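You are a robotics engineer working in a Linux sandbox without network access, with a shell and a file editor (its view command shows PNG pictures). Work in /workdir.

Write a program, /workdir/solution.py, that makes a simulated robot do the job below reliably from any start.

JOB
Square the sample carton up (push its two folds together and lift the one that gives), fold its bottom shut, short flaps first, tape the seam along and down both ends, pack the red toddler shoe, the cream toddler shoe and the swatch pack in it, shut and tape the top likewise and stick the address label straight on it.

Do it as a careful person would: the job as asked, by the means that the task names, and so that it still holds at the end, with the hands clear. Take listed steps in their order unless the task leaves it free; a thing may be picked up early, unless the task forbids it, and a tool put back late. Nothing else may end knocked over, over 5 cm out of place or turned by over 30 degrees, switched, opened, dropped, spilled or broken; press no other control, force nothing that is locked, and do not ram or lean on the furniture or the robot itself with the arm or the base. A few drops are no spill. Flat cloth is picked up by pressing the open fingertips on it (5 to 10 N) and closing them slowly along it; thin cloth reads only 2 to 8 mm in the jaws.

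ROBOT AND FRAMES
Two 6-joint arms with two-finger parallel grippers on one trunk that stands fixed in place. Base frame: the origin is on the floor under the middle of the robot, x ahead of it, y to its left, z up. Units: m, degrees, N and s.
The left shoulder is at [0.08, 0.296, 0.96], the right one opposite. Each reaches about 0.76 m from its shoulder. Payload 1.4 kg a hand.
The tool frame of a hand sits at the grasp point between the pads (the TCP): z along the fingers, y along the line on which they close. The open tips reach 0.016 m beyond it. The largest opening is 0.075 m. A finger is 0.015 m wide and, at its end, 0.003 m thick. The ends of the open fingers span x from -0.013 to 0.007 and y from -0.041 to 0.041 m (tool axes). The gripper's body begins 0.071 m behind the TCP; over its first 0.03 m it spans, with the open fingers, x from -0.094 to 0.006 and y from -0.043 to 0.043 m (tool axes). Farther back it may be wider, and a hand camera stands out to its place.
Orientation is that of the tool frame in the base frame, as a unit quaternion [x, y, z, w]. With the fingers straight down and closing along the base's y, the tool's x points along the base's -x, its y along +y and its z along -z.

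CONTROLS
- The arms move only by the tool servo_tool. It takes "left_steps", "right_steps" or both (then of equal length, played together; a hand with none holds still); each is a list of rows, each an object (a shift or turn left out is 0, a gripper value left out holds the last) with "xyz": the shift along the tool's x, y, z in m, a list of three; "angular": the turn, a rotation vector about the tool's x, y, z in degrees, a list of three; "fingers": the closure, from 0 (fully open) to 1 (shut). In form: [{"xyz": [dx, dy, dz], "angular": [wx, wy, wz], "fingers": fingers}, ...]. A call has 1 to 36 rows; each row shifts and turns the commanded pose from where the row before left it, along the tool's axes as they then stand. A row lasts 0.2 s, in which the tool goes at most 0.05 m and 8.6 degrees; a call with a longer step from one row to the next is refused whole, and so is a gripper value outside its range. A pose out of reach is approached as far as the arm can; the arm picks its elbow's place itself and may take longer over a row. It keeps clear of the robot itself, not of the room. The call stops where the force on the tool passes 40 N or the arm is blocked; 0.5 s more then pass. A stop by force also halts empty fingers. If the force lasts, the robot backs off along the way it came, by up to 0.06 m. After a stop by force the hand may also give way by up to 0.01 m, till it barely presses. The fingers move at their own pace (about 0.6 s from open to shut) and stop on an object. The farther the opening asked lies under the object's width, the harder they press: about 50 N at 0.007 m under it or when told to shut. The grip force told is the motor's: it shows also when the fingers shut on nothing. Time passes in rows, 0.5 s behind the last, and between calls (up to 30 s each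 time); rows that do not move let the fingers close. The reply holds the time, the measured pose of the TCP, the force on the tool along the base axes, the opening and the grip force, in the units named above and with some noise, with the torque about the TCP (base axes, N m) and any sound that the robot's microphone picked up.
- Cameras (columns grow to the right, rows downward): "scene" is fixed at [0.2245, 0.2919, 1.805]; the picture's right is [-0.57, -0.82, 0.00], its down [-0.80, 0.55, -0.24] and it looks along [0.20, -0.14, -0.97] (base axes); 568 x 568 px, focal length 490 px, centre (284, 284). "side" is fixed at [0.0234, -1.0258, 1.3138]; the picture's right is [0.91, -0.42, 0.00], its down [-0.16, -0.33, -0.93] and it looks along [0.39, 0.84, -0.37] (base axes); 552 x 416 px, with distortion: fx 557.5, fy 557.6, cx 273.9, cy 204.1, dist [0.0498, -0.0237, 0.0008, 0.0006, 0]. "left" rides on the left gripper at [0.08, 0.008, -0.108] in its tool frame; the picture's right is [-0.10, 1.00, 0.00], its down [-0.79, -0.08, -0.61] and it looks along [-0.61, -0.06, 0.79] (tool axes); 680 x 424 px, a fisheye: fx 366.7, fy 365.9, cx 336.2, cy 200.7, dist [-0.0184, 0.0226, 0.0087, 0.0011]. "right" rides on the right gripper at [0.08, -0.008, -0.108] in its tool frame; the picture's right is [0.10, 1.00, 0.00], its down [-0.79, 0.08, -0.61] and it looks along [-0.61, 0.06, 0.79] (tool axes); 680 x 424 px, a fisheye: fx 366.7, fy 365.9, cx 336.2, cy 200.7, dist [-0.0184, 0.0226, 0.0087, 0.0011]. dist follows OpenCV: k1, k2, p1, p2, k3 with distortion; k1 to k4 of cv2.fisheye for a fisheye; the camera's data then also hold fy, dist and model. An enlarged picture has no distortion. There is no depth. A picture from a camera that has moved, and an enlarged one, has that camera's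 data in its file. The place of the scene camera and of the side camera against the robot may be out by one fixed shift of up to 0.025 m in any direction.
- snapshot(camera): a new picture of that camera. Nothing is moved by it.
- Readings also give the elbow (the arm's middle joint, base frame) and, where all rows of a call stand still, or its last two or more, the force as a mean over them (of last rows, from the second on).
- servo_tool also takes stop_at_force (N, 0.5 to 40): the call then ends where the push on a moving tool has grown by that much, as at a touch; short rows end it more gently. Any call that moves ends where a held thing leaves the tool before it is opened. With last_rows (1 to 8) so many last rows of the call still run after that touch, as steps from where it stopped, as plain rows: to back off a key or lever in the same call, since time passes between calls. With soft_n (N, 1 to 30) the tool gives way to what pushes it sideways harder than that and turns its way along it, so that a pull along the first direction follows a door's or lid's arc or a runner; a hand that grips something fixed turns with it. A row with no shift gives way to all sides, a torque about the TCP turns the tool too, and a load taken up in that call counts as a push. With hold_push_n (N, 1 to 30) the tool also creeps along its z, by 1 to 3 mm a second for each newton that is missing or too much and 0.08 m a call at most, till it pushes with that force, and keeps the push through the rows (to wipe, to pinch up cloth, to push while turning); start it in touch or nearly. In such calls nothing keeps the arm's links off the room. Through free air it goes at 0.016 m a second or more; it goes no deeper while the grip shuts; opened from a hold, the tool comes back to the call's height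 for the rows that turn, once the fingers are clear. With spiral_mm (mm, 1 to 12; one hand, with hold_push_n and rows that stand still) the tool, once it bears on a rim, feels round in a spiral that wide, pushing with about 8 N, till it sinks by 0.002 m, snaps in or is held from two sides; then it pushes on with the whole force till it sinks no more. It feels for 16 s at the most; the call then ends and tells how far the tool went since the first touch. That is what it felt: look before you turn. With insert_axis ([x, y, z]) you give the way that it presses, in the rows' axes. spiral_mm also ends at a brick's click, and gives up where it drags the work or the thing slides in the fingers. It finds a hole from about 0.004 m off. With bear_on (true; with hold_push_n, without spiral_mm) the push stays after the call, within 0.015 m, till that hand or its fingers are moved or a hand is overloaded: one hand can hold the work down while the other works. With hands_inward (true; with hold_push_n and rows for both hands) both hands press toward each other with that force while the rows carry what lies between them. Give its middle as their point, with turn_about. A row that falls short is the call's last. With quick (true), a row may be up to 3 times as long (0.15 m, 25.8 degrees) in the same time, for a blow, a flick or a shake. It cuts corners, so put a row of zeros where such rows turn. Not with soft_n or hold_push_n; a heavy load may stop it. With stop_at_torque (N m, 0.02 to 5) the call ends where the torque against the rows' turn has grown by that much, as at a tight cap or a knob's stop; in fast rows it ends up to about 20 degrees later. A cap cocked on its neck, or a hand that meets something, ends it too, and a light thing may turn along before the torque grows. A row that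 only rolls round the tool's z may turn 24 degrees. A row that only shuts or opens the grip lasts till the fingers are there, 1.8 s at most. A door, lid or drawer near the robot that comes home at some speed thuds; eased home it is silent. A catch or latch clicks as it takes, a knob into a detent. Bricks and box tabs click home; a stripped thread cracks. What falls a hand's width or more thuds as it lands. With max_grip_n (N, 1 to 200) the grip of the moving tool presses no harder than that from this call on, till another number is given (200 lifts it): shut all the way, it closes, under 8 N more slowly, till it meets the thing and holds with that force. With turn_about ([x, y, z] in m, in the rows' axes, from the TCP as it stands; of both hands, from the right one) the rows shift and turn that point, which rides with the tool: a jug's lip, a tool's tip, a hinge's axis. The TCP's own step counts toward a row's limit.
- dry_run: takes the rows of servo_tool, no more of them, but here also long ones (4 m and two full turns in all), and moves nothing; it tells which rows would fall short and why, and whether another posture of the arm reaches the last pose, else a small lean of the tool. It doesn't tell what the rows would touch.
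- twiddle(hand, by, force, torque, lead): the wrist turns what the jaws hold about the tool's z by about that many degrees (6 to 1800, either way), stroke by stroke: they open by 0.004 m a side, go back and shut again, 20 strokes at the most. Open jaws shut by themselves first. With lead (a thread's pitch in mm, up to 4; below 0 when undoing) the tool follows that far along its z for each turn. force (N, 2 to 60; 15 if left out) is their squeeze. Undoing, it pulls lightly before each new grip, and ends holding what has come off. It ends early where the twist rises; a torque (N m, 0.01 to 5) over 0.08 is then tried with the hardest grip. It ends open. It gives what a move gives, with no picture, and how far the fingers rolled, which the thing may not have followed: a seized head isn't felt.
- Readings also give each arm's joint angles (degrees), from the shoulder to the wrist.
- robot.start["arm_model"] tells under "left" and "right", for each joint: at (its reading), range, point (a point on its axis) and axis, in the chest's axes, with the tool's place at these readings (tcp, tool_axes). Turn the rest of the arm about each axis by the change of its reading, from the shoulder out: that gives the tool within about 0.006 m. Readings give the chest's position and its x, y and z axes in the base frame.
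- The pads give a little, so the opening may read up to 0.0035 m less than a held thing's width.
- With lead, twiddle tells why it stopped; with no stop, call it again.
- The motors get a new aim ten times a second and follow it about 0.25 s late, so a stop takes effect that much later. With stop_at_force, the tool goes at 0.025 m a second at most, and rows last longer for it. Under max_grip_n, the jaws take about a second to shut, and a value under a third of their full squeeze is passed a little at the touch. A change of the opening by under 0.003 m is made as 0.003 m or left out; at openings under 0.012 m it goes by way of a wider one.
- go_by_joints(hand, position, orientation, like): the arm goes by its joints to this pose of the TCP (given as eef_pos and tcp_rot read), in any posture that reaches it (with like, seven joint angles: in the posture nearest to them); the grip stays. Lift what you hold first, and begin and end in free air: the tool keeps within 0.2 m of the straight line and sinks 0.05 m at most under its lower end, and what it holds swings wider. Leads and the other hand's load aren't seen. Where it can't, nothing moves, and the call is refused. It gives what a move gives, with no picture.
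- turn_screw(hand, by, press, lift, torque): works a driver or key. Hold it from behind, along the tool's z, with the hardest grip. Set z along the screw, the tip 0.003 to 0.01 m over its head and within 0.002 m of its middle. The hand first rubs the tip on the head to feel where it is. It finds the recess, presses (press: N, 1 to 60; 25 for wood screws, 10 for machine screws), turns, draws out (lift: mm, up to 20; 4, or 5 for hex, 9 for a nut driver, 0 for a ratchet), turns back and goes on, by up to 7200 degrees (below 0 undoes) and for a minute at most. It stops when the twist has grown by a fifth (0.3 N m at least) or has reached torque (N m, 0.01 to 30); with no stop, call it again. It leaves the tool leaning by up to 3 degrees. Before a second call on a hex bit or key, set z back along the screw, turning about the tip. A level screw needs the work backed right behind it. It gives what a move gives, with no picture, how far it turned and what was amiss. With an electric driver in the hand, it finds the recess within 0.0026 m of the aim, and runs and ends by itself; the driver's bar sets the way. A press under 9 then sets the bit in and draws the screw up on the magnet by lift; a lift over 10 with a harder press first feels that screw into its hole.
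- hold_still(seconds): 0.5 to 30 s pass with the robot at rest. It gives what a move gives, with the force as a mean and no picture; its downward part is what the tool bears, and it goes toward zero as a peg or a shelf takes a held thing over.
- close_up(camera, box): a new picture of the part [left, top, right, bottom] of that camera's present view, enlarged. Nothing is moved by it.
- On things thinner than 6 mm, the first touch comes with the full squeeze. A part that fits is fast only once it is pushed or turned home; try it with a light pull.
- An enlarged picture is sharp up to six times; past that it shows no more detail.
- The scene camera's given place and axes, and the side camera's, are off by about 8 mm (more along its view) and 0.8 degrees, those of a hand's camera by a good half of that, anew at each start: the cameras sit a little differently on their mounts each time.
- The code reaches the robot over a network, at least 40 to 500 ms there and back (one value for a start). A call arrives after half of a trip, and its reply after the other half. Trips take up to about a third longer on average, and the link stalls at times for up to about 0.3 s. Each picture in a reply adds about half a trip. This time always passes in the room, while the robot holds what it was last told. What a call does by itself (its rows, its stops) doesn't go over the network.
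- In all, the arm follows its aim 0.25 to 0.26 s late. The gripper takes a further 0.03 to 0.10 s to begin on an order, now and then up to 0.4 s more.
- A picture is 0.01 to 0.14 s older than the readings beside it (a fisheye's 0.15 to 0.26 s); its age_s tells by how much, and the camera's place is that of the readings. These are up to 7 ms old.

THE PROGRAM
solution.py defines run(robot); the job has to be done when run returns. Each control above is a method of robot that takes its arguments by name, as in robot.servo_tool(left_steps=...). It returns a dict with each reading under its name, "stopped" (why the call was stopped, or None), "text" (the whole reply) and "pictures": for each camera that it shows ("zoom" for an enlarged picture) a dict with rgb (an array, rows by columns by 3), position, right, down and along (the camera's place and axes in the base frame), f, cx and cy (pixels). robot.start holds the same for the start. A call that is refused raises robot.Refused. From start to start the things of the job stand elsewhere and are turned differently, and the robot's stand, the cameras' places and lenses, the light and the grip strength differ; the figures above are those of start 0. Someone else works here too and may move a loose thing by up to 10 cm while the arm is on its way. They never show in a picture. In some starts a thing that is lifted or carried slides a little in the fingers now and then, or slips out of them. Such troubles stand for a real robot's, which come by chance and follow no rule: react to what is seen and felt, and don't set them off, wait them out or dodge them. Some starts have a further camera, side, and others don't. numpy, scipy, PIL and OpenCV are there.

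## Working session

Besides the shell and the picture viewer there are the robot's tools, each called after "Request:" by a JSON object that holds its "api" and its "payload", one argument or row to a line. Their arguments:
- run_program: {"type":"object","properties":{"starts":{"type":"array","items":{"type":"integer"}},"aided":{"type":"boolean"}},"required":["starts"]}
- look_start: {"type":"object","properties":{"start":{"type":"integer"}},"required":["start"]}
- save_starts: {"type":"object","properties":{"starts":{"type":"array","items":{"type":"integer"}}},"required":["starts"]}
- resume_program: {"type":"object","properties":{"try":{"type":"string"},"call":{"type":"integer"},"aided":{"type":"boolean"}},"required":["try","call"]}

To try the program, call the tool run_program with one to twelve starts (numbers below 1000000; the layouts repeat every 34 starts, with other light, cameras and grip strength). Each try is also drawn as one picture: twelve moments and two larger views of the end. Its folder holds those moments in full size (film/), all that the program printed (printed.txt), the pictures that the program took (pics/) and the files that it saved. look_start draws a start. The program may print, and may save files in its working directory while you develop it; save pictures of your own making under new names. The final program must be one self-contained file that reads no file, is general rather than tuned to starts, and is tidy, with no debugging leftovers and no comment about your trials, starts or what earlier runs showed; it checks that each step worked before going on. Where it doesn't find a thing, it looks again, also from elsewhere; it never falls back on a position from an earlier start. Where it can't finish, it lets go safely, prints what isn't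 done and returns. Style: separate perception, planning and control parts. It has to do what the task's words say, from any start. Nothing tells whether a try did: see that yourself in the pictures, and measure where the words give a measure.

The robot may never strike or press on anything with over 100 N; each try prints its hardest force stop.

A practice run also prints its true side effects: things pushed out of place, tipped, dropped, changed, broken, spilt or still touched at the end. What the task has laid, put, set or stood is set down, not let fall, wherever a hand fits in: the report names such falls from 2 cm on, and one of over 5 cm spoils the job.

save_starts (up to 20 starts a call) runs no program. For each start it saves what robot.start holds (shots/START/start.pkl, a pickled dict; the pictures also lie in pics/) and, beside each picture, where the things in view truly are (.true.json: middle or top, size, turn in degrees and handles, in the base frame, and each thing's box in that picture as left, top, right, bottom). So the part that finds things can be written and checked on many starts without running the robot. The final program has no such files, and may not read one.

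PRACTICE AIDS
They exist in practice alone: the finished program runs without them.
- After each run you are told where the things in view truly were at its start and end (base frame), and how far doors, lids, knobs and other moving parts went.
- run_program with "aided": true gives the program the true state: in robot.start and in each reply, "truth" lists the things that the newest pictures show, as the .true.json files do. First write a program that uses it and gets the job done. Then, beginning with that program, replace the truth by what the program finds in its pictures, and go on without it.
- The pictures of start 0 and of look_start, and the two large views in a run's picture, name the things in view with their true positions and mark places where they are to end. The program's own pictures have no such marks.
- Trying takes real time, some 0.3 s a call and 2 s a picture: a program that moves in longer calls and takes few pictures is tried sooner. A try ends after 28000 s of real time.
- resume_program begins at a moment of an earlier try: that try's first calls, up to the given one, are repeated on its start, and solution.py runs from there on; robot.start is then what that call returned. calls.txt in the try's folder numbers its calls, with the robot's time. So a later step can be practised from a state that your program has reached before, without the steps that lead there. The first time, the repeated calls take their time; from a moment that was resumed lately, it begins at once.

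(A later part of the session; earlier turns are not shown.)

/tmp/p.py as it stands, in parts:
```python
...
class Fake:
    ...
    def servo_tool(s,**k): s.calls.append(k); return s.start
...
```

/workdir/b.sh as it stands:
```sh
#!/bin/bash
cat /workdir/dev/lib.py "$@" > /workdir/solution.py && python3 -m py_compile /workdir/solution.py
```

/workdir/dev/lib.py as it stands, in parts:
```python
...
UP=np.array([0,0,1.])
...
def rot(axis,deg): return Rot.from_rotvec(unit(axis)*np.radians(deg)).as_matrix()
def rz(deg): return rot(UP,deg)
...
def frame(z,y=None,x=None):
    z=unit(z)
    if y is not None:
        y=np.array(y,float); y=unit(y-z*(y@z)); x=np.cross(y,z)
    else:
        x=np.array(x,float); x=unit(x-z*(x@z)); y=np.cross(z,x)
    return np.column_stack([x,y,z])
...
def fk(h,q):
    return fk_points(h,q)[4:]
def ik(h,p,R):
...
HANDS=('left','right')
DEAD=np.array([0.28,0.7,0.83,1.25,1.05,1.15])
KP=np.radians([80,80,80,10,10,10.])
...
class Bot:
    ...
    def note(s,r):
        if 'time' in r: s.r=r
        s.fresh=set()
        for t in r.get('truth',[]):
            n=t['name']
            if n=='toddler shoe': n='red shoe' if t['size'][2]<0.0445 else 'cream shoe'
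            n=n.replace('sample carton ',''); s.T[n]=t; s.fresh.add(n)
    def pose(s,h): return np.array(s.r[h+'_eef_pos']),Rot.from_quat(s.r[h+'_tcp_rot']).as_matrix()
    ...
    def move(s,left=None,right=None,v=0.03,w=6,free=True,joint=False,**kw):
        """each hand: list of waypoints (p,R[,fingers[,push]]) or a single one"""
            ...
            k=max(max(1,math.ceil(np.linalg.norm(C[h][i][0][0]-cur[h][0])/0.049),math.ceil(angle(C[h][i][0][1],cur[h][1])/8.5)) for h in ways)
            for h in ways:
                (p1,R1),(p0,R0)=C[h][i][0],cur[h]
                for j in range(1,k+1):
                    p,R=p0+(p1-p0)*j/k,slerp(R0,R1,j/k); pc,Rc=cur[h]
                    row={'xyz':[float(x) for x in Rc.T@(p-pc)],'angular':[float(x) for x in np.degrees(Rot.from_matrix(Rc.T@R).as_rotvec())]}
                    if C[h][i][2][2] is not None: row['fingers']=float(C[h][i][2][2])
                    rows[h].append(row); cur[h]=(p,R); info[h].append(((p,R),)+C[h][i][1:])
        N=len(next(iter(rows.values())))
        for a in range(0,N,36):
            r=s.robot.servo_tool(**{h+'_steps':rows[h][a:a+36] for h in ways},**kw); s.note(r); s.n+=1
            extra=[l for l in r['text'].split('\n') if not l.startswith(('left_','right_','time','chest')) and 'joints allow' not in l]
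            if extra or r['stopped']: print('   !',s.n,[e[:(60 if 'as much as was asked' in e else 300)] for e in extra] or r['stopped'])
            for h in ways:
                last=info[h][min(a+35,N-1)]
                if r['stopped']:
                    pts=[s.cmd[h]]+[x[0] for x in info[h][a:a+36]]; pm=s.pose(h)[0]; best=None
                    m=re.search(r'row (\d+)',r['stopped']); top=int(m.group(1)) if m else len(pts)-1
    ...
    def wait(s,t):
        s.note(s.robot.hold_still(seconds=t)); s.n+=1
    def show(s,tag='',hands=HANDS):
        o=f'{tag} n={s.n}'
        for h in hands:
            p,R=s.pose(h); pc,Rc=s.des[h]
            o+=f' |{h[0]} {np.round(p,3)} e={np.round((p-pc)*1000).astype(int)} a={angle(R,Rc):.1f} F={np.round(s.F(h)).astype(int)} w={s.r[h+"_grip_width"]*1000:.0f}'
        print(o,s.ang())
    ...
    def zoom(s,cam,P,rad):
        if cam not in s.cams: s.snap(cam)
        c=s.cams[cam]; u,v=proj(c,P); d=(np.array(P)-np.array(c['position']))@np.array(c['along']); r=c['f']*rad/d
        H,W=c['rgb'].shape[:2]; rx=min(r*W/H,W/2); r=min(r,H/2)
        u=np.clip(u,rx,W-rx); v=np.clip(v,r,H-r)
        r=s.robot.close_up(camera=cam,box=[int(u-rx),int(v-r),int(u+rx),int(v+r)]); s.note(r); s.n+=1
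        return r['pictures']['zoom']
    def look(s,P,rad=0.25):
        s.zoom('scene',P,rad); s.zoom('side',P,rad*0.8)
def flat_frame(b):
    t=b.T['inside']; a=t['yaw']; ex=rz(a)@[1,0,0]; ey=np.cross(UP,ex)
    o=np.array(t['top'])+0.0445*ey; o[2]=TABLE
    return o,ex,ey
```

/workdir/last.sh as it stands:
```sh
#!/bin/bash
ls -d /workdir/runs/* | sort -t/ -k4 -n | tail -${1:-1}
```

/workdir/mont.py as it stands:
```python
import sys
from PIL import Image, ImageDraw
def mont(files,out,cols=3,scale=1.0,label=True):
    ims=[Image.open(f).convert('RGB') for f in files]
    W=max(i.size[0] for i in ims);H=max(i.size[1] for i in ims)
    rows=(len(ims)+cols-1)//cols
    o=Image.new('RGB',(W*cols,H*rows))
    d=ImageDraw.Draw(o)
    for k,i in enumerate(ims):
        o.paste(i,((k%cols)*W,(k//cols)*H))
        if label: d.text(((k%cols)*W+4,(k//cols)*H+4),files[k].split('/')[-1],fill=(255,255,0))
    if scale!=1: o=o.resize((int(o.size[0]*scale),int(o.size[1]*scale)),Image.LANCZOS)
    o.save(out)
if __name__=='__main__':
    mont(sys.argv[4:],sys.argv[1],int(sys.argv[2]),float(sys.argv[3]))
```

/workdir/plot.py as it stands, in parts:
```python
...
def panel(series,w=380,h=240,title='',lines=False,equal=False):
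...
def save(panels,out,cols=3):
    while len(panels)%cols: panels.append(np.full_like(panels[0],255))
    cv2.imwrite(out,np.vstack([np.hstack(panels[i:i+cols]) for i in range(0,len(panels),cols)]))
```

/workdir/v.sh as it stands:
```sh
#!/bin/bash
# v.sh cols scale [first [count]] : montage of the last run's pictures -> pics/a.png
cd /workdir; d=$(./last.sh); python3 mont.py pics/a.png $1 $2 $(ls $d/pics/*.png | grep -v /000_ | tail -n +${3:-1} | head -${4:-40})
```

Request:
{"api": "run_program", "payload": {
  "starts": [5],
  "aided": true
}}

```text
start 5: the program ran to its end; ended at 31 s after 25 calls; force stops 0; side effects: parcel right is still touched; parcel left is still touched; picture: runs/008_start5/film.png
truly, at the start (base frame, m): sample carton middle [0.483, -0.041, 0.742], turned -91.0 degrees; toddler shoe middle [0.395, 0.424, 0.762], turned 2.0 degrees; sample carton inside top [0.439, -0.04, 0.828], turned -91.0 degrees; toddler shoe middle [0.384, 0.321, 0.763], turned 11.0 degrees; swatch pack middle [0.578, 0.352, 0.752], turned 60.0 degrees; address label middle [0.439, -0.43, 0.815], turned -91.0 degrees; label feeder middle [0.465, -0.43, 0.777], turned -91.0 degrees; red tape gun middle [0.502, 0.148, 0.769], turned 9.0 degrees; sample carton left bottom flap middle [0.394, -0.003, 0.749], turned to 0.0 degrees (shut 90.0, open 0.0); sample carton right bottom flap middle [0.388, -0.243, 0.745], turned to -0.0 degrees (shut 90.0, open 0.0); sample carton back bottom flap middle [0.385, -0.208, 0.752], turned to 0.0 degrees (shut 90.0, open 0.0); sample carton front bottom flap middle [0.389, -0.038, 0.742], turned to 0.0 degrees (shut 90.0, open 0.0); sample carton left wall middle [0.484, -0.006, 0.749],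 turned to 2.0 degrees (shut 90.0, open 0.0); sample carton right wall middle [0.478, -0.246, 0.745], turned to 2.0 degrees (shut 90.0, open 0.0); sample carton back wall middle [0.479, -0.211, 0.752], turned to 178.0 degrees (shut 90.0, open 0.0); sample carton left top flap middle [0.574, -0.008, 0.749], turned to 0.0 degrees (shut 90.0, open 0.0)
truly, at the end (base frame, m): sample carton middle [0.483, -0.016, 0.784], turned -91.0 degrees; toddler shoe middle [0.395, 0.424, 0.762], turned 2.0 degrees; sample carton inside top [0.439, 0.016, 0.865], turned -91.0 degrees; toddler shoe middle [0.384, 0.321, 0.763], turned 11.0 degrees; swatch pack middle [0.578, 0.352, 0.752], turned 60.0 degrees; address label middle [0.439, -0.43, 0.815], turned -91.0 degrees; red tape gun middle [0.502, 0.148, 0.769], turned 9.0 degrees; sample carton left wall middle [0.484, 0.019, 0.778], turned to 2.1 degrees (shut 90.0, open 0.0); sample carton right wall middle [0.479, -0.207, 0.859], turned to 2.1 degrees (shut 90.0, open 0.0); sample carton left top flap middle [0.574, 0.017, 0.778], turned to 0.0 degrees (shut 90.0, open 0.0); sample carton left bottom flap middle [0.394, 0.021, 0.778], turned to 0.0 degrees (shut 90.0, open 0.0); sample carton back wall middle [0.48, -0.171, 0.853], turned to 177.9 degrees (shut 90.0, open 0.0); sample carton right top flap middle [0.569, -0.209, 0.859], turned to -0.0 degrees (shut 90.0, open 0.0); sample carton right bottom flap middle [0.389, -0.205, 0.859], turned to -0.0 degrees (shut 90.0, open 0.0); sample carton front top flap middle [0.577, -0.018, 0.784], turned to 0.0 degrees (shut 90.0, open 0.0); sample carton front bottom flap middle [0.389, -0.014, 0.784], turned to 0.0 degrees (shut 90.0, open 0.0)
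truly, parts that move: sample carton left bottom flap turns from 90 (shut) to 0 (open) degrees: 0 at the start, 0 to 0 on the way, 0 at the end; sample carton right bottom flap turns from 90 (shut) to 0 (open) degrees: -0 at the start, -0 to -0 on the way, -0 at the end; sample carton back bottom flap turns from 90 (shut) to 0 (open) degrees: 0 at the start, 0 to 0 on the way, 0 at the end; sample carton front bottom flap turns from 90 (shut) to 0 (open) degrees: 0 at the start, 0 to 0 on the way, 0 at the end; sample carton left wall turns from 90 (shut) to 0 (open) degrees: 2 at the start, 2 to 2.1 on the way, 2.1 at the end; sample carton right wall turns from 90 (shut) to 0 (open) degrees: 2 at the start, 2 to 2.1 on the way, 2.1 at the end; sample carton back wall turns from 90 (shut) to 0 (open) degrees: 178 at the start, 177.9 to 178 on the way, 177.9 at the end; sample carton left top flap turns from 90 (shut) to 0 (open) degrees: 0 at the start, 0 to 0 on the way, 0 at the end
867  0.048  -0.0276] e [-0.3139 -2.2495 -1.4977  1.4014  0.4652 -0.4604]
10 n=10 |l [0.49  0.089 0.755] e=[ 4 -5  1] a=1.7 F=[-1  1 11] w=0 |r [ 0.477 -0.344  0.754] e=[-1  2  0] a=0.8 F=[-1  0 14] w=0 W2 B[0 0 ? ?] T[0 ? 0 0]
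   tau [-0.2634 -4.6756 -2.1491  0.2277  0.0378 -0.0797] e [-0.2545 -4.0512 -2.6192  0.339   0.0535 -0.1994]
   tau [-0.0567 -5.3614 -2.5361  0.2546  0.0299 -0.0197] e [-0.3139 -3.6842 -2.1397  1.4506  0.6019 -0.4604]
0 n=12 |l [0.491 0.088 0.757] e=[ 5 -6  3] a=1.9 F=[1 0 6] w=0 |r [ 0.479 -0.344  0.754] e=[0 2 0] a=1.0 F=[-3  0  5] w=0 W2 B[0 0 ? ?] T[0 ? 0 0]
   tau [-0.085  -2.742  -1.5877 -0.2232 -0.0569  0.0002] e [-0.2545 -0.9075 -1.0774  0.2504  0.288  -0.1995]
   tau [-0.1553 -1.4459  0.1131  0.7671  0.0927  0.0118] e [-0.3139 -0.8148 -0.8558  1.3523  0.4286 -0.4605]
 n=13 |l [0.487 0.09  0.759] e=[1 0 5] a=0.7 F=[-6  2  0] w=0 |r [ 0.478 -0.343  0.755] e=[ 0 -1  1] a=0.7 F=[2 0 4] w=0 W2 B[0 0 ? ?] T[0 ? 0 0]
 n=14 |l [0.487 0.086 0.76 ] e=[1 0 6] a=0.7 F=[-4  2  0] w=0 |r [ 0.479 -0.342  0.755] e=[ 0 -5  1] a=0.8 F=[ 3 -1  4] w=0 W2 B[0 0 0 ?] T[0 ? 0 ?]
 n=15 |l [0.488 0.083 0.761] e=[2 0 7] a=0.6 F=[-5  3  0] w=0 |r [ 0.478 -0.342  0.755] e=[ 0 -8  1] a=1.4 F=[ 2 -1  3] w=0 W2 B[0 0 0 ?] T[0 ? 0 ?]
 n=16 |l [0.487 0.081 0.761] e=[2 2 7] a=1.1 F=[-4  3  1] w=0 |r [ 0.479 -0.341  0.755] e=[  0 -11   1] a=2.0 F=[ 3 -1  3] w=0 W2 B[0 0 0 ?] T[0 ? 0 ?]
push n=17 |l [0.486 0.071 0.762] e=[ 1 -7  8] a=0.8 F=[-6  7  1] w=0 |r [ 0.479 -0.339  0.755] e=[ 0 -9  1] a=2.0 F=[ 2 -7  3] w=0 W2 B[0 0 ? ?] T[0 ? 0 0]
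5 n=18 |l [0.486 0.073 0.762] e=[ 0 -5  8] a=0.8 F=[-5  7  1] w=0 |r [ 0.469 -0.336  0.757] e=[ -9  -8 -11] a=3.0 F=[ 0 -6 -2] w=0 W2 B[0 0 ? ?] T[0 ? 0 0]
10 n=19 |l [0.486 0.074 0.762] e=[ 1 -4  8] a=1.1 F=[-5  7  1] w=0 |r [ 0.47  -0.335  0.772] e=[ -8  -8 -11] a=3.0 F=[-1 -7 -2] w=0 W2 B[0 0 ? ?] T[0 ? 0 0]
20 n=20 |l [0.486 0.076 0.762] e=[ 1 -2  8] a=1.3 F=[-5  8  1] w=0 |r [ 0.473 -0.33   0.803] e=[ -5 -11  -9] a=2.7 F=[ 0 -6 -3] w=0 W2 B[0 0 0 ?] T[0 ? 0 ?]
30 n=21 |l [0.486 0.079 0.762] e=[1 1 8] a=1.7 F=[-5  8  2] w=0 |r [ 0.476 -0.321  0.831] e=[ -3 -15  -7] a=3.0 F=[ 0 -8  0] w=0 W2 B[0 0 0 ?] T[0 ? 0 ?]
45 n=22 |l [0.486 0.086 0.762] e=[0 8 8] a=3.0 F=[-4 10  2] w=0 |r [ 0.478 -0.304  0.87 ] e=[ -1 -25  -3] a=4.5 F=[ 0 -9  0] w=0 W2 B[0 0 0 ?] T[0 ? 0 ?]
60 n=23 |l [0.486 0.095 0.762] e=[ 1 17  8] a=4.6 F=[-3 11  1] w=0 |r [ 0.48  -0.283  0.9  ] e=[  0 -38   0] a=7.0 F=[ -1 -12   3] w=0 W2 B[0 0 0 ?] T[0 ? 0 0]
```

```bash
cd /workdir && head -8 $(./last.sh)/printed.txt | cut -c1-250; ./v.sh 2 0.9
```

```text
 n=1 |l [0.484 0.095 0.903] e=[-2  1  3] a=0.4 F=[-5  4 -1] w=0 |r [ 0.482 -0.344  0.902] e=[4 2 2] a=1.0 F=[-4 -1  0] w=0 W2 B[0 0 ? 0] T[0 ? ? 0]
 n=2 |l [0.486 0.096 0.789] e=[ 0  2 -1] a=1.1 F=[0 0 0] w=0 |r [ 0.468 -0.347  0.788] e=[-10  -1  -2] a=1.9 F=[0 1 1] w=0 W2 B[0 0 0 0] T[0 ? ? ?]
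 n=3 |l [0.489 0.09  0.772] e=[ 3 -5  2] a=1.1 F=[ 0 -1  1] w=0 |r [ 0.48  -0.343  0.772] e=[2 3 2] a=1.2 F=[0 0 1] w=0 W2 B[0 0 ? ?] T[0 ? 0 0]
 n=5 |l [0.478 0.094 0.766] e=[-8  0 -4] a=1.8 F=[ 2 -2 -1] w=0 |r [ 0.482 -0.344  0.77 ] e=[4 2 0] a=1.3 F=[1 1 1] w=0 W2 B[0 0 0 ?] T[0 ? ? 0]
 n=6 |l [0.491 0.088 0.76 ] e=[ 5 -6  6] a=2.0 F=[ 0 -1  2] w=0 |r [ 0.478 -0.344  0.755] e=[0 2 1] a=0.9 F=[0 0 3] w=0 W2 B[0 0 ? ?] T[0 ? 0 0]
5 n=8 |l [0.49  0.089 0.756] e=[ 4 -5  2] a=1.8 F=[1 0 9] w=0 |r [ 0.478 -0.344  0.754] e=[0 2 0] a=0.9 F=[0 0 8] w=0 W2 B[0 0 ? ?] T[0 ? 0 0]
   tau [-0.1904 -4.2013 -2.3941 -0.2454  0.0156 -0.0143] e [-0.2545 -2.4294 -1.7983  0.2947  0.1208 -0.1994]
   tau [-0.0723 -3.0164 -1.4976  0.0867  0.048  -0.0276] e [-0.3139 -2.2495 -1.4977  1.4014  0.4652 -0.4604]
```

View /workdir/pics/a.png

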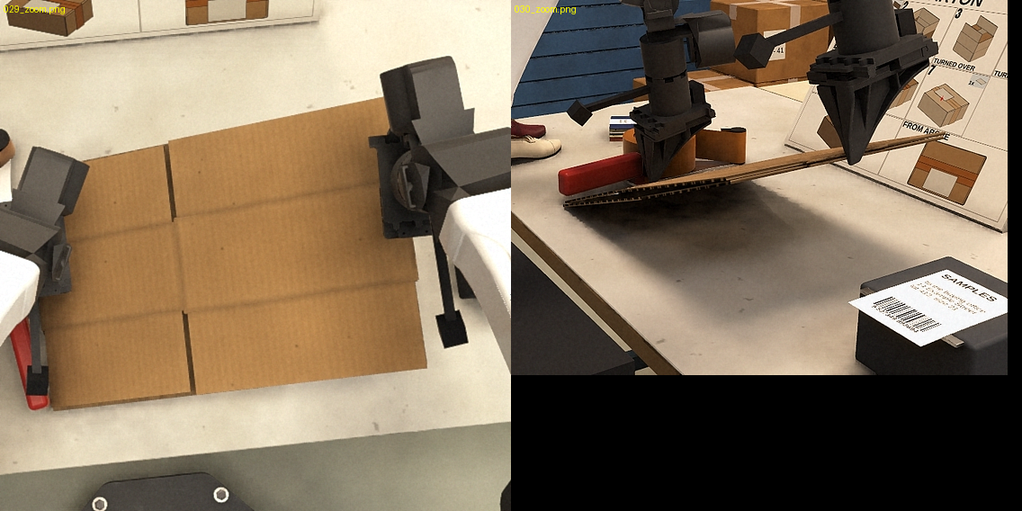

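```bash
cd /workdir && cat > dev/e3.py <<'EOF'
def raw(b,Q,pad):
    steps={}
    for h,q in Q.items():
        p,R=fk(h,q); pc,Rc=b.cmd[h]
        steps[h+'_steps']=[{'xyz':[float(x) for x in Rc.T@(p-pc)],'angular':[float(x) for x in np.degrees(Rot.from_matrix(Rc.T@R).as_rotvec())]}]+[{'xyz':[0,0,0]}]*pad
        b.cmd[h]=(p,R)
    b.note(b.robot.servo_tool(**steps))
def run(robot):
    b=Bot(robot)
    o,ex,ey=flat_frame(b)
    R=frame(-UP,y=-ex)
    Rl=rot(ex,10)@R
    pl=o-ex*(0.12+0.015); pr=o+ex*(0.29+0.015)
    b.move(left=(pl+UP*0.16,Rl,1),right=(pr+UP*0.16,Rl,1)); b.show()
    Q={h:ik(h,*b.cmd[h]) for h in HANDS}; log=[]
    for i in range(48):
        d=[1,-1,-1,1][(i//6)%4]*0.35*np.array([.5,1,-1,1,1,1])*(1 if i<24 else 2)
        Q['left']=Q['left']+d; Q['right']=Q['right']+d*([0,0,0,1,1,1] if i<24 else [1,1,1,0,0,0])
        raw(b,Q,2); log.append({h:dict(qc=list(Q[h]),qm=list(b.q(h))) for h in HANDS})
    json.dump(log,open('log.json','w'))
    b.move(left=(pl+UP*0.03,Rl,1),right=(pr+UP*0.03,Rl,1),v=0.02); b.show()
    b.move(left=(pl+UP*0.014,Rl,1,-UP*3),right=(pr+UP*0.014,Rl,1,-UP*3),v=0.005,free=False); b.show()
    b.move(left=(b.des['left'][0]+ex*0.012,None,1,ex*10-UP*3),right=(b.des['right'][0]-ex*0.012,None,1,-ex*10-UP*2),v=0.003,free=False); b.show()
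    b.move(right=(b.des['right'][0]+UP*0.02,None,1,-ex*10+UP*2),v=0.005,free=False); b.show()
    for f in (13,16,19,22,25,28,32):
        b.move(left=(None,None,1,ex*f-UP*3),right=(None,None,1,-ex*f+UP*2),free=False); b.show(f)
        if b.T['left wall']['now']>4: break
    hinge=o+ex*0.12
    for a,f in ((12,12),(20,8),(30,6),(45,4),(60,3)):
        p=hinge+ex*0.175*math.cos(math.radians(a)); p[2]=0.75+0.17*math.sin(math.radians(a))
        b.move(left=(None,None,1,ex*f-UP*3),right=(p,None,1,-ex*f),v=0.01,free=False); b.show(a)
    b.look(o+ex*0.085+UP*.08,0.27)
EOF
./b.sh dev/e3.py
```

```text
(no output)
```

Request:
{"api": "run_program", "payload": {
  "starts": [5],
  "aided": true
}}

```text
start 5: the program ran to its end; ended at 86 s after 67 calls; force stops 0; side effects: parcel back is still touched; parcel left is still touched; picture: runs/009_start5/film.png
truly, at the start (base frame, m): sample carton middle [0.483, -0.041, 0.742], turned -91.0 degrees; toddler shoe middle [0.395, 0.424, 0.762], turned 2.0 degrees; sample carton inside top [0.439, -0.04, 0.828], turned -91.0 degrees; toddler shoe middle [0.384, 0.321, 0.763], turned 11.0 degrees; swatch pack middle [0.578, 0.352, 0.752], turned 60.0 degrees; address label middle [0.439, -0.43, 0.815], turned -91.0 degrees; label feeder middle [0.465, -0.43, 0.777], turned -91.0 degrees; red tape gun middle [0.502, 0.148, 0.769], turned 9.0 degrees; sample carton left bottom flap middle [0.394, -0.003, 0.749], turned to 0.0 degrees (shut 90.0, open 0.0); sample carton right bottom flap middle [0.388, -0.243, 0.745], turned to -0.0 degrees (shut 90.0, open 0.0); sample carton back bottom flap middle [0.385, -0.208, 0.752], turned to 0.0 degrees (shut 90.0, open 0.0); sample carton front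 bottom flap middle [0.389, -0.038, 0.742], turned to 0.0 degrees (shut 90.0, open 0.0); sample carton left wall middle [0.484, -0.006, 0.749], turned to 2.0 degrees (shut 90.0, open 0.0); sample carton right wall middle [0.478, -0.246, 0.745], turned to 2.0 degrees (shut 90.0, open 0.0); sample carton back wall middle [0.479, -0.211, 0.752], turned to 178.0 degrees (shut 90.0, open 0.0); sample carton left top flap middle [0.574, -0.008, 0.749], turned to 0.0 degrees (shut 90.0, open 0.0)
truly, at the end (base frame, m): sample carton middle [0.485, -0.038, 0.785], turned -91.0 degrees; toddler shoe middle [0.395, 0.424, 0.762], turned 2.0 degrees; sample carton inside top [0.44, -0.007, 0.866], turned -91.0 degrees; toddler shoe middle [0.384, 0.321, 0.763], turned 11.0 degrees; swatch pack middle [0.578, 0.352, 0.752], turned 60.0 degrees; address label middle [0.439, -0.43, 0.815], turned -91.0 degrees; sample carton left wall middle [0.485, -0.003, 0.779], turned to 2.1 degrees (shut 90.0, open 0.0); red tape gun middle [0.502, 0.148, 0.769], turned 9.0 degrees; sample carton right wall middle [0.483, -0.229, 0.862], turned to 2.1 degrees (shut 90.0, open 0.0); sample carton left bottom flap middle [0.395, -0.002, 0.779], turned to 0.0 degrees (shut 90.0, open 0.0); sample carton left top flap middle [0.575, -0.004, 0.779], turned to 0.0 degrees (shut 90.0, open 0.0); sample carton back wall middle [0.483, -0.193, 0.855], turned to 177.9 degrees (shut 90.0, open 0.0); sample carton right bottom flap middle [0.393, -0.228, 0.862], turned to -0.0 degrees (shut 90.0, open 0.0); sample carton right top flap middle [0.573, -0.229, 0.862], turned to -0.0 degrees (shut 90.0, open 0.0); sample carton front bottom flap middle [0.391, -0.038, 0.785], turned to 0.0 degrees (shut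 90.0, open 0.0); sample carton front top flap middle [0.579, -0.039, 0.785], turned to 0.0 degrees (shut 90.0, open 0.0)
truly, parts that move: sample carton left bottom flap turns from 90 (shut) to 0 (open) degrees: 0 at the start, 0 to 0 on the way, 0 at the end; sample carton right bottom flap turns from 90 (shut) to 0 (open) degrees: -0 at the start, -0 to -0 on the way, -0 at the end; sample carton back bottom flap turns from 90 (shut) to 0 (open) degrees: 0 at the start, 0 to 0 on the way, 0 at the end; sample carton front bottom flap turns from 90 (shut) to 0 (open) degrees: 0 at the start, 0 to 0 on the way, 0 at the end; sample carton left wall turns from 90 (shut) to 0 (open) degrees: 2 at the start, 2 to 2.1 on the way, 2.1 at the end; sample carton right wall turns from 90 (shut) to 0 (open) degrees: 2 at the start, 2 to 2.1 on the way, 2.1 at the end; sample carton back wall turns from 90 (shut) to 0 (open) degrees: 178 at the start, 177.9 to 178 on the way, 177.9 at the end; sample carton left top flap turns from 90 (shut) to 0 (open) degrees: 0 at the start, 0 to 0 on the way, 0 at the end
2 |l [0.488 0.092 0.77 ] e=[ 2 -2  0] a=1.1 F=[0 0 1] w=0 |r [ 0.471 -0.345  0.77 ] e=[-7  0  0] a=1.3 F=[0 0 2] w=0 W2 B[0 0 ? 0] T[0 ? 0 ?]
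 n=3 |l [0.486 0.093 0.756] e=[ 0 -1  2] a=1.2 F=[0 1 6] w=0 |r [ 0.475 -0.346  0.755] e=[-3  0  1] a=0.7 F=[-2  0  6] w=0 W2 B[0 0 0 ?] T[0 ? 0 ?]
 n=4 |l [0.484 0.073 0.757] e=[-1 -9  3] a=0.7 F=[-4 13  4] w=0 |r [ 0.476 -0.336  0.755] e=[-2 -2  1] a=0.5 F=[  1 -10   4] w=0 W2 B[0 0 0 0] T[0 ? ? ?]
 n=5 |l [0.484 0.073 0.757] e=[-1 -9  3] a=0.8 F=[-4 11  4] w=0 |r [ 0.474 -0.334  0.771] e=[-4 -1 -3] a=1.7 F=[  0 -10  -1] w=0 W2 B[0 0 0 0] T[0 ? ? ?]
13 n=6 |l [0.484 0.072 0.757] e=[ -1 -10   3] a=0.8 F=[-3 13  4] w=0 |r [ 0.474 -0.334  0.772] e=[-4  0 -3] a=1.6 F=[  0 -12   0] w=0 W2 B[0 0 0 0] T[0 ? ? ?]
16 n=7 |l [0.484 0.071 0.757] e=[ -2 -11   3] a=1.0 F=[-3 15  4] w=0 |r [ 0.474 -0.333  0.772] e=[-4  1 -2] a=1.7 F=[  0 -15  -1] w=0 W2 B[0 0 0 0] T[0 ? ? ?]
19 n=8 |l [0.484 0.07  0.757] e=[ -2 -12   3] a=1.1 F=[-3 19  3] w=0 |r [ 0.475 -0.332  0.773] e=[-4  2 -1] a=1.7 F=[  0 -18  -2] w=0 W2 B[0 0 0 0] T[0 ? ? ?]
22 n=9 |l [0.483 0.069 0.757] e=[ -2 -14   3] a=1.3 F=[-1 20  5] w=0 |r [ 0.475 -0.331  0.774] e=[-3  2  0] a=1.7 F=[ -1 -21   0] w=0 W2 B[0 0 0 0] T[0 ? ? ?]
25 n=10 |l [0.483 0.068 0.758] e=[ -2 -14   3] a=1.4 F=[-3 24  5] w=0 |r [ 0.475 -0.33   0.774] e=[-3  3  0] a=1.8 F=[  0 -24  -1] w=0 W2 B[0 0 0 0] T[0 ? ? ?]
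28 n=11 |l [0.483 0.066 0.758] e=[ -3 -16   4] a=1.5 F=[-4 28  4] w=0 |r [ 0.475 -0.33   0.775] e=[-3  4  1] a=1.8 F=[  0 -26  -1] w=0 W2 B[0 0 0 ?] T[0 ? 0 ?]
32 n=12 |l [0.483 0.065 0.758] e=[ -3 -17   4] a=1.8 F=[-3 32  5] w=0 |r [ 0.475 -0.328  0.775] e=[-3  6  1] a=1.8 F=[  1 -29   0] w=0 W2 B[0 0 0 ?] T[0 ? 0 ?]
12 n=13 |l [0.484 0.072 0.757] e=[ -1 -10   3] a=0.8 F=[-2 12  4] w=0 |r [ 0.475 -0.334  0.779] e=[-3 -2 -7] a=1.5 F=[  0 -13  -1] w=0 W2 B[0 0 0 ?] T[0 ? 0 ?]
20 n=14 |l [0.484 0.074 0.757] e=[-1 -9  3] a=0.6 F=[0 7 5] w=0 |r [ 0.474 -0.332  0.801] e=[-5 -7 -7] a=1.5 F=[ 0 -8 -1] w=0 W2 B[0 0 0 ?] T[0 ? 0 ?]
30 n=15 |l [0.485 0.075 0.757] e=[-1 -8  3] a=0.5 F=[0 6 4] w=0 |r [ 0.476 -0.327  0.831] e=[ -3 -15  -4] a=2.6 F=[-2 -9  0] w=0 W2 B[0 0 0 ?] T[0 ? 0 ?]
45 n=16 |l [0.485 0.076 0.757] e=[-1 -6  3] a=0.4 F=[-1  4  5] w=0 |r [ 0.479 -0.316  0.871] e=[  0 -32   1] a=5.5 F=[  0 -11   1] w=0 W2 B[0 0 0 ?] T[0 ? 0 ?]
60 n=17 |l [0.485 0.077 0.756] e=[-1 -5  2] a=0.7 F=[-2  3  6] w=0 |r [ 0.483 -0.304  0.902] e=[  3 -55   5] a=10.2 F=[ -1 -14   4] w=0 W2 B[0 0 0 0] T[0 ? 0 ?]
```

```bash
cd /workdir && cat > /tmp/p.py <<'EOF'
import json,sys,numpy as np,cv2
sys.path.insert(0,'/workdir'); import plot
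L=json.load(open(sys.argv[1]+'/log.json'));P=[]
for h in ('left','right'):
    qc=np.array([l[h]['qc'] for l in L]); qm=np.array([l[h]['qm'] for l in L]); n=np.arange(len(L))
    P+=[plot.panel([(n,qc[:,j]-qc[0,j]),(n,qm[:,j]-qc[:,j])],w=300,h=200,title=f'{h} j{j+1}',lines=True) for j in range(6)]
plot.save(P,'/workdir/pics/b.png',6)
EOF
python3 /tmp/p.py $(./last.sh); ./v.sh 2 0.9
```

```text
(no output)
```

View /workdir/pics/a.png

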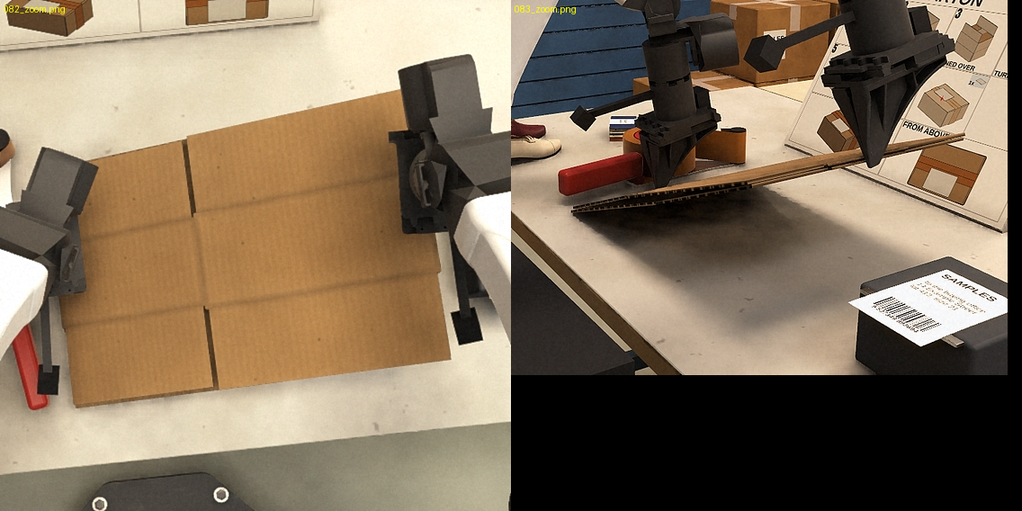

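View /workdir/pics/b.png

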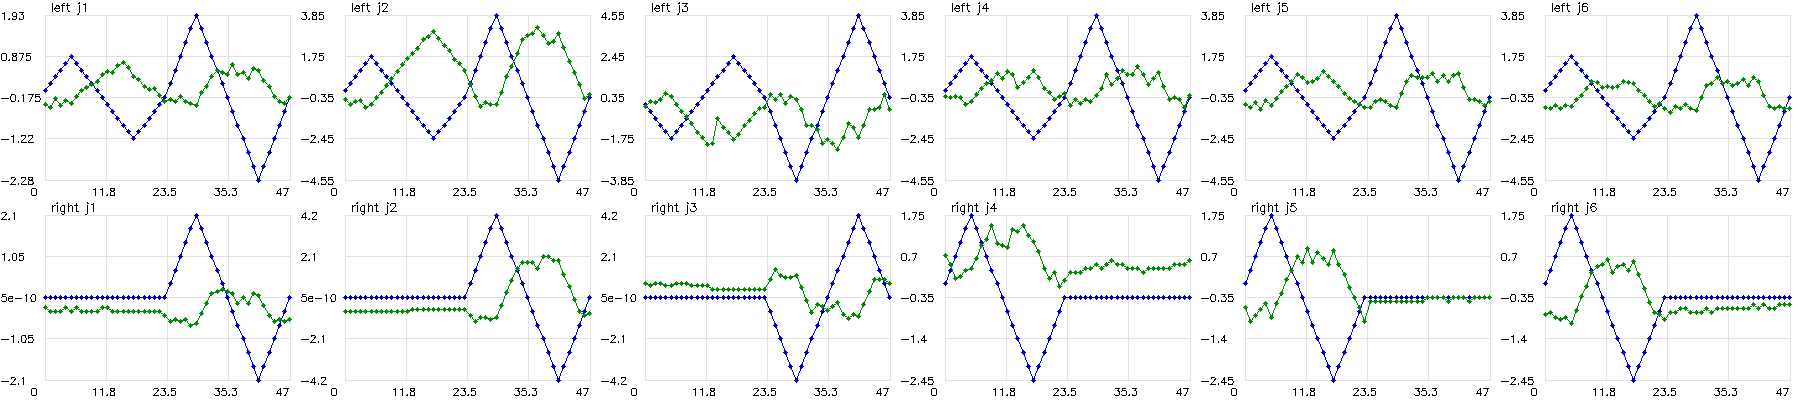

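```bash
cd /workdir
sed -i 's/DEAD=np.array(\[0.28,0.7,0.83,1.25,1.05,1.15\])/DEAD=np.array([0.33,0.9,0.85,0.85,0.8,0.85])/' dev/lib.py
python3 - <<'EOF'
s=open('/workdir/dev/lib.py').read()
s=s.replace("        N=len(next(iter(rows.values())))\n","""        if not kw.get('stop_at_force'):
            for h in ways: rows[h]+=[{'xyz':[0,0,0]}]; info[h]+=info[h][-1:]
        N=len(next(iter(rows.values())))\n""")
open('/workdir/dev/lib.py','w').write(s)
EOF
cat > dev/e3.py <<'EOF'
def run(robot):
    b=Bot(robot)
    o,ex,ey=flat_frame(b)
    R=frame(-UP,y=-ex)
    Rr=rot(ex,10)@R; Rl=rot(ey,-27)@Rr
    print(Rl[:,2])
    pl=o-ex*(0.12+0.015); pr=o+ex*(0.29+0.018)
    b.move(left=(pl+UP*0.16,Rr,1),right=(pr+UP*0.16,Rr,1)); b.show()
    b.move(left=(pl+UP*0.03,Rr,1),right=(pr+UP*0.03,Rr,1),v=0.02); b.show()
    b.move(left=(pl+UP*0.014,Rr,1,-UP*3),right=(pr+UP*0.014,Rr,1,-UP*3),v=0.005,free=False); b.show()
    b.at['left']=np.array([0,0,0.016])
    b.move(left=(b.des['left'][0]+ex*0.016,Rl,1,ex*6-UP*2),right=(b.des['right'][0]-ex*0.008,None,1,-ex*6-UP*2),v=0.003,free=False); b.show()
    b.zoom('left',b.pose('left')[0],0.04) if 0 else robot.close_up(camera='left',box=[270,110,390,190])
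    b.move(right=(b.des['right'][0]+UP*0.02,None,1,-ex*6+UP*2),v=0.005,free=False); b.show()
    for f in (10,13,16,19,22,25,28,32):
        if b.T['left wall']['now']>4: break
        b.move(left=(None,None,1,ex*f-UP*3),right=(None,None,1,-ex*f+UP*2),free=False); b.show(f)
    hinge=o+ex*0.125
    for a,f in ((12,10),(20,8),(30,6),(45,4),(60,3)):
        p=hinge+ex*0.175*math.cos(math.radians(a)); p[2]=0.75+0.17*math.sin(math.radians(a))
        b.move(left=(None,None,1,ex*f-UP*3),right=(p,None,1,-ex*f),v=0.01,free=False); b.show(a)
    b.look(o+ex*0.085+UP*.08,0.27)
EOF
./b.sh dev/e3.py
```

```text
(no output)
```

Request:
{"api": "run_program", "payload": {
  "starts": [5],
  "aided": true
}}

```text
start 5: the program ran to its end; ended at 27 s after 18 calls; force stops 0; side effects: parcel right is still touched; parcel left is still touched; parcel gun is still touched; picture: runs/010_start5/film.png
truly, at the start (base frame, m): sample carton middle [0.483, -0.041, 0.742], turned -91.0 degrees; toddler shoe middle [0.395, 0.424, 0.762], turned 2.0 degrees; sample carton inside top [0.439, -0.04, 0.828], turned -91.0 degrees; toddler shoe middle [0.384, 0.321, 0.763], turned 11.0 degrees; swatch pack middle [0.578, 0.352, 0.752], turned 60.0 degrees; address label middle [0.439, -0.43, 0.815], turned -91.0 degrees; label feeder middle [0.465, -0.43, 0.777], turned -91.0 degrees; red tape gun middle [0.502, 0.148, 0.769], turned 9.0 degrees; sample carton left bottom flap middle [0.394, -0.003, 0.749], turned to 0.0 degrees (shut 90.0, open 0.0); sample carton right bottom flap middle [0.388, -0.243, 0.745], turned to -0.0 degrees (shut 90.0, open 0.0); sample carton back bottom flap middle [0.385, -0.208, 0.752], turned to 0.0 degrees (shut 90.0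, open 0.0); sample carton front bottom flap middle [0.389, -0.038, 0.742], turned to 0.0 degrees (shut 90.0, open 0.0); sample carton left wall middle [0.484, -0.006, 0.749], turned to 2.0 degrees (shut 90.0, open 0.0); sample carton right wall middle [0.478, -0.246, 0.745], turned to 2.0 degrees (shut 90.0, open 0.0); sample carton back wall middle [0.479, -0.211, 0.752], turned to 178.0 degrees (shut 90.0, open 0.0); sample carton left top flap middle [0.574, -0.008, 0.749], turned to 0.0 degrees (shut 90.0, open 0.0)
truly, at the end (base frame, m): sample carton middle [0.488, -0.046, 0.742], turned -93.0 degrees; toddler shoe middle [0.395, 0.424, 0.762], turned 2.0 degrees; sample carton inside top [0.443, -0.045, 0.829], turned -93.0 degrees; toddler shoe middle [0.384, 0.321, 0.763], turned 11.0 degrees; swatch pack middle [0.578, 0.352, 0.752], turned 60.0 degrees; address label middle [0.439, -0.43, 0.815], turned -91.0 degrees; sample carton left wall middle [0.491, 0.032, 0.819], turned to 60.0 degrees (shut 90.0, open 0.0); red tape gun middle [0.507, 0.159, 0.769], turned 11.0 degrees; sample carton right wall middle [0.481, -0.211, 0.816], turned to 60.0 degrees (shut 90.0, open 0.0); sample carton left bottom flap middle [0.402, 0.036, 0.819], turned to 0.0 degrees (shut 90.0, open 0.0); sample carton left top flap middle [0.581, 0.029, 0.819], turned to -0.0 degrees (shut 90.0, open 0.0); sample carton back wall middle [0.484, -0.132, 0.893], turned to 120.0 degrees (shut 90.0, open 0.0); sample carton right top flap middle [0.571, -0.214, 0.816], turned to -0.0 degrees (shut 90.0, open 0.0); sample carton right bottom flap middle [0.391, -0.207, 0.816], turned to -0.0 degrees (shut 90.0, open 0.0); sample carton back top flap middle [0.578, -0.136, 0.893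], turned to -0.0 degrees (shut 90.0, open 0.0); sample carton back bottom flap middle [0.391, -0.128, 0.893], turned to 0.0 degrees (shut 90.0, open 0.0)
truly, parts that move: sample carton left bottom flap turns from 90 (shut) to 0 (open) degrees: 0 at the start, 0 to 0 on the way, 0 at the end; sample carton right bottom flap turns from 90 (shut) to 0 (open) degrees: -0 at the start, -0 to -0 on the way, -0 at the end; sample carton back bottom flap turns from 90 (shut) to 0 (open) degrees: 0 at the start, 0 to 0 on the way, 0 at the end; sample carton front bottom flap turns from 90 (shut) to 0 (open) degrees: 0 at the start, 0 to 0.1 on the way, 0.1 at the end; sample carton left wall turns from 90 (shut) to 0 (open) degrees: 2 at the start, 2 to 60 on the way, 60 at the end; sample carton right wall turns from 90 (shut) to 0 (open) degrees: 2 at the start, 2 to 60 on the way, 60 at the end; sample carton back wall turns from 90 (shut) to 0 (open) degrees: 178 at the start, 120 to 178 on the way, 120 at the end; sample carton left top flap turns from 90 (shut) to 0 (open) degrees: 0 at the start, 0 to 0 on the way, -0 at the end
[ 0.1658 -0.4501 -0.8775]
 n=1 |l [0.484 0.095 0.902] e=[-2  1  2] a=0.4 F=[-5  3 -1] w=0 |r [ 0.481 -0.344  0.902] e=[3 4 1] a=0.9 F=[-4 -1  0] w=0 W2 B[0 0 ? 0] T[0 ? ? 0]
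 n=2 |l [0.491 0.093 0.769] e=[ 5 -1 -1] a=0.6 F=[ 0 -1  1] w=0 |r [ 0.47  -0.353  0.771] e=[-8 -4  1] a=1.5 F=[0 2 4] w=0 W2 B[0 0 0 ?] T[0 ? 0 ?]
 n=3 |l [0.485 0.095 0.756] e=[-1  1  2] a=0.5 F=[ 0 -1  5] w=0 |r [ 0.479 -0.349  0.754] e=[0 0 0] a=0.6 F=[-1  1 11] w=0 W2 B[0 0 0 ?] T[0 ? ? 0]
 n=4 |l [0.486 0.073 0.757] e=[ 1 -5  3] a=1.0 F=[1 4 4] w=0 |r [ 0.479 -0.343  0.754] e=[ 1 -3  0] a=0.6 F=[ 1 -6  4] w=0 W2 B[0 0 ? 0] T[0 ? ? 0]
 n=5 |l [0.486 0.072 0.757] e=[ 1 -6  3] a=1.2 F=[1 3 3] w=0 |r [ 0.481 -0.343  0.773] e=[ 3 -2 -1] a=0.8 F=[ 1 -6 -2] w=0 W2 B[0 0 ? 0] T[0 ? ? 0]
10 n=6 |l [0.486 0.071 0.757] e=[ 0 -7  3] a=1.3 F=[1 6 2] w=0 |r [ 0.48  -0.342  0.774] e=[ 1 -1 -1] a=0.5 F=[ 0 -9 -3] w=0 W2 B[0 0 ? 0] T[0 ? ? 0]
13 n=7 |l [0.486 0.07  0.757] e=[ 0 -8  3] a=1.3 F=[ 1 10  4] w=0 |r [ 0.48  -0.341  0.776] e=[2 0 2] a=0.4 F=[  0 -12  -1] w=0 W2 B[0 0 ? 0] T[0 ? ? 0]
16 n=8 |l [0.485 0.07  0.758] e=[ 0 -9  4] a=1.5 F=[ 1 13  2] w=0 |r [ 0.48  -0.34   0.776] e=[2 1 2] a=0.4 F=[  1 -15  -2] w=0 W2 B[0 0 ? 0] T[0 ? ? 0]
19 n=9 |l [0.485 0.068 0.758] e=[ -1 -10   4] a=1.7 F=[ 2 14  0] w=0 |r [ 0.481 -0.339  0.777] e=[2 2 3] a=0.5 F=[  2 -17  -1] w=0 W2 B[0 0 ? 0] T[0 ? ? 0]
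22 n=10 |l [0.485 0.068 0.758] e=[ -1 -11   4] a=1.7 F=[ 0 19  0] w=0 |r [ 0.481 -0.337  0.778] e=[3 4 4] a=0.5 F=[  0 -19   0] w=0 W10 B[0 0 ? 0] T[0 ? ? 0]
12 n=11 |l [0.486 0.071 0.757] e=[ 0 -7  3] a=1.3 F=[1 8 0] w=0 |r [ 0.481 -0.34   0.782] e=[ 2 -3 -3] a=0.6 F=[  0 -11  -2] w=0 W11 B[0 0 ? 0] T[0 ? ? 0]
20 n=12 |l [0.486 0.072 0.757] e=[ 0 -6  3] a=1.3 F=[-1  6  2] w=0 |r [ 0.479 -0.337  0.805] e=[ 1 -7 -3] a=0.9 F=[ 0 -9 -1] w=0 W11 B[0 0 ? 0] T[0 ? ? 0]
30 n=13 |l [0.486 0.073 0.756] e=[ 1 -6  2] a=1.4 F=[-1  5  4] w=0 |r [ 0.48  -0.332  0.835] e=[  2 -14   0] a=2.0 F=[-1 -9  0] w=0 W11 B[0 0 ? 0] T[0 ? ? 0]
45 n=14 |l [0.49  0.08  0.756] e=[4 2 2] a=1.7 F=[-1  5  4] w=0 |r [ 0.482 -0.314  0.872] e=[  2 -25   1] a=4.7 F=[ 1 -9  0] w=0 W11 B[0 0 0 ?] T[0 ? ? 0]
60 n=15 |l [0.491 0.082 0.756] e=[6 3 2] a=1.8 F=[2 2 2] w=0 |r [ 0.481 -0.256  0.898] e=[ 1 -3  1] a=1.5 F=[-1 -3 -1] w=0 W60 B[0 0 0 0] T[0 ? ? 0]
```

```bash
cd /workdir && ./v.sh 3 0.7
```

```text
(no output)
```

View /workdir/pics/a.png

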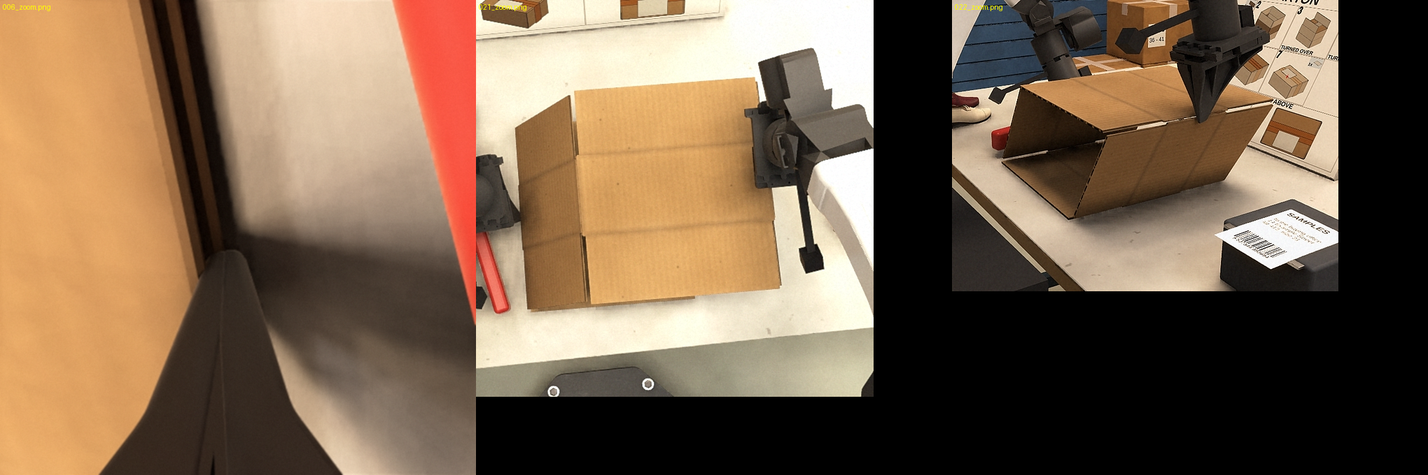

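```bash
cd /workdir
cat > dev/e5.py <<'EOF'
import os
def run(robot):
    print(os.getcwd(), os.listdir('.'))
    b=Bot(robot)
    ex=rz(-93)@[1,0,0]; ey=np.cross(UP,ex); o=np.array([0.488,-0.046,0.74])
    hinge=o+ex*0.12
    def arc(a,r=0.17,off=0.006):
        a=math.radians(a); return hinge+(ex*math.cos(a)+UP*math.sin(a))*r+ex*off+UP*0.01
    for a in (75,90,100,110,120):
        b.move(right=[(arc(a-12,0.165,0.012),None,1),(arc(a,0.165,0.012),None,1)],v=0.015,free=False); b.show(a)
        b.move(right=[(arc(a-15,0.165,0.012),None,1),(arc(a-35,0.165,0.02),None,1)],v=0.015,free=False); b.show('rel',['right'])
        b.wait(2); b.show('wait',[])
    b.look(o+UP*.08,0.27)
EOF
./b.sh dev/e5.py
```

```text
(no output)
```

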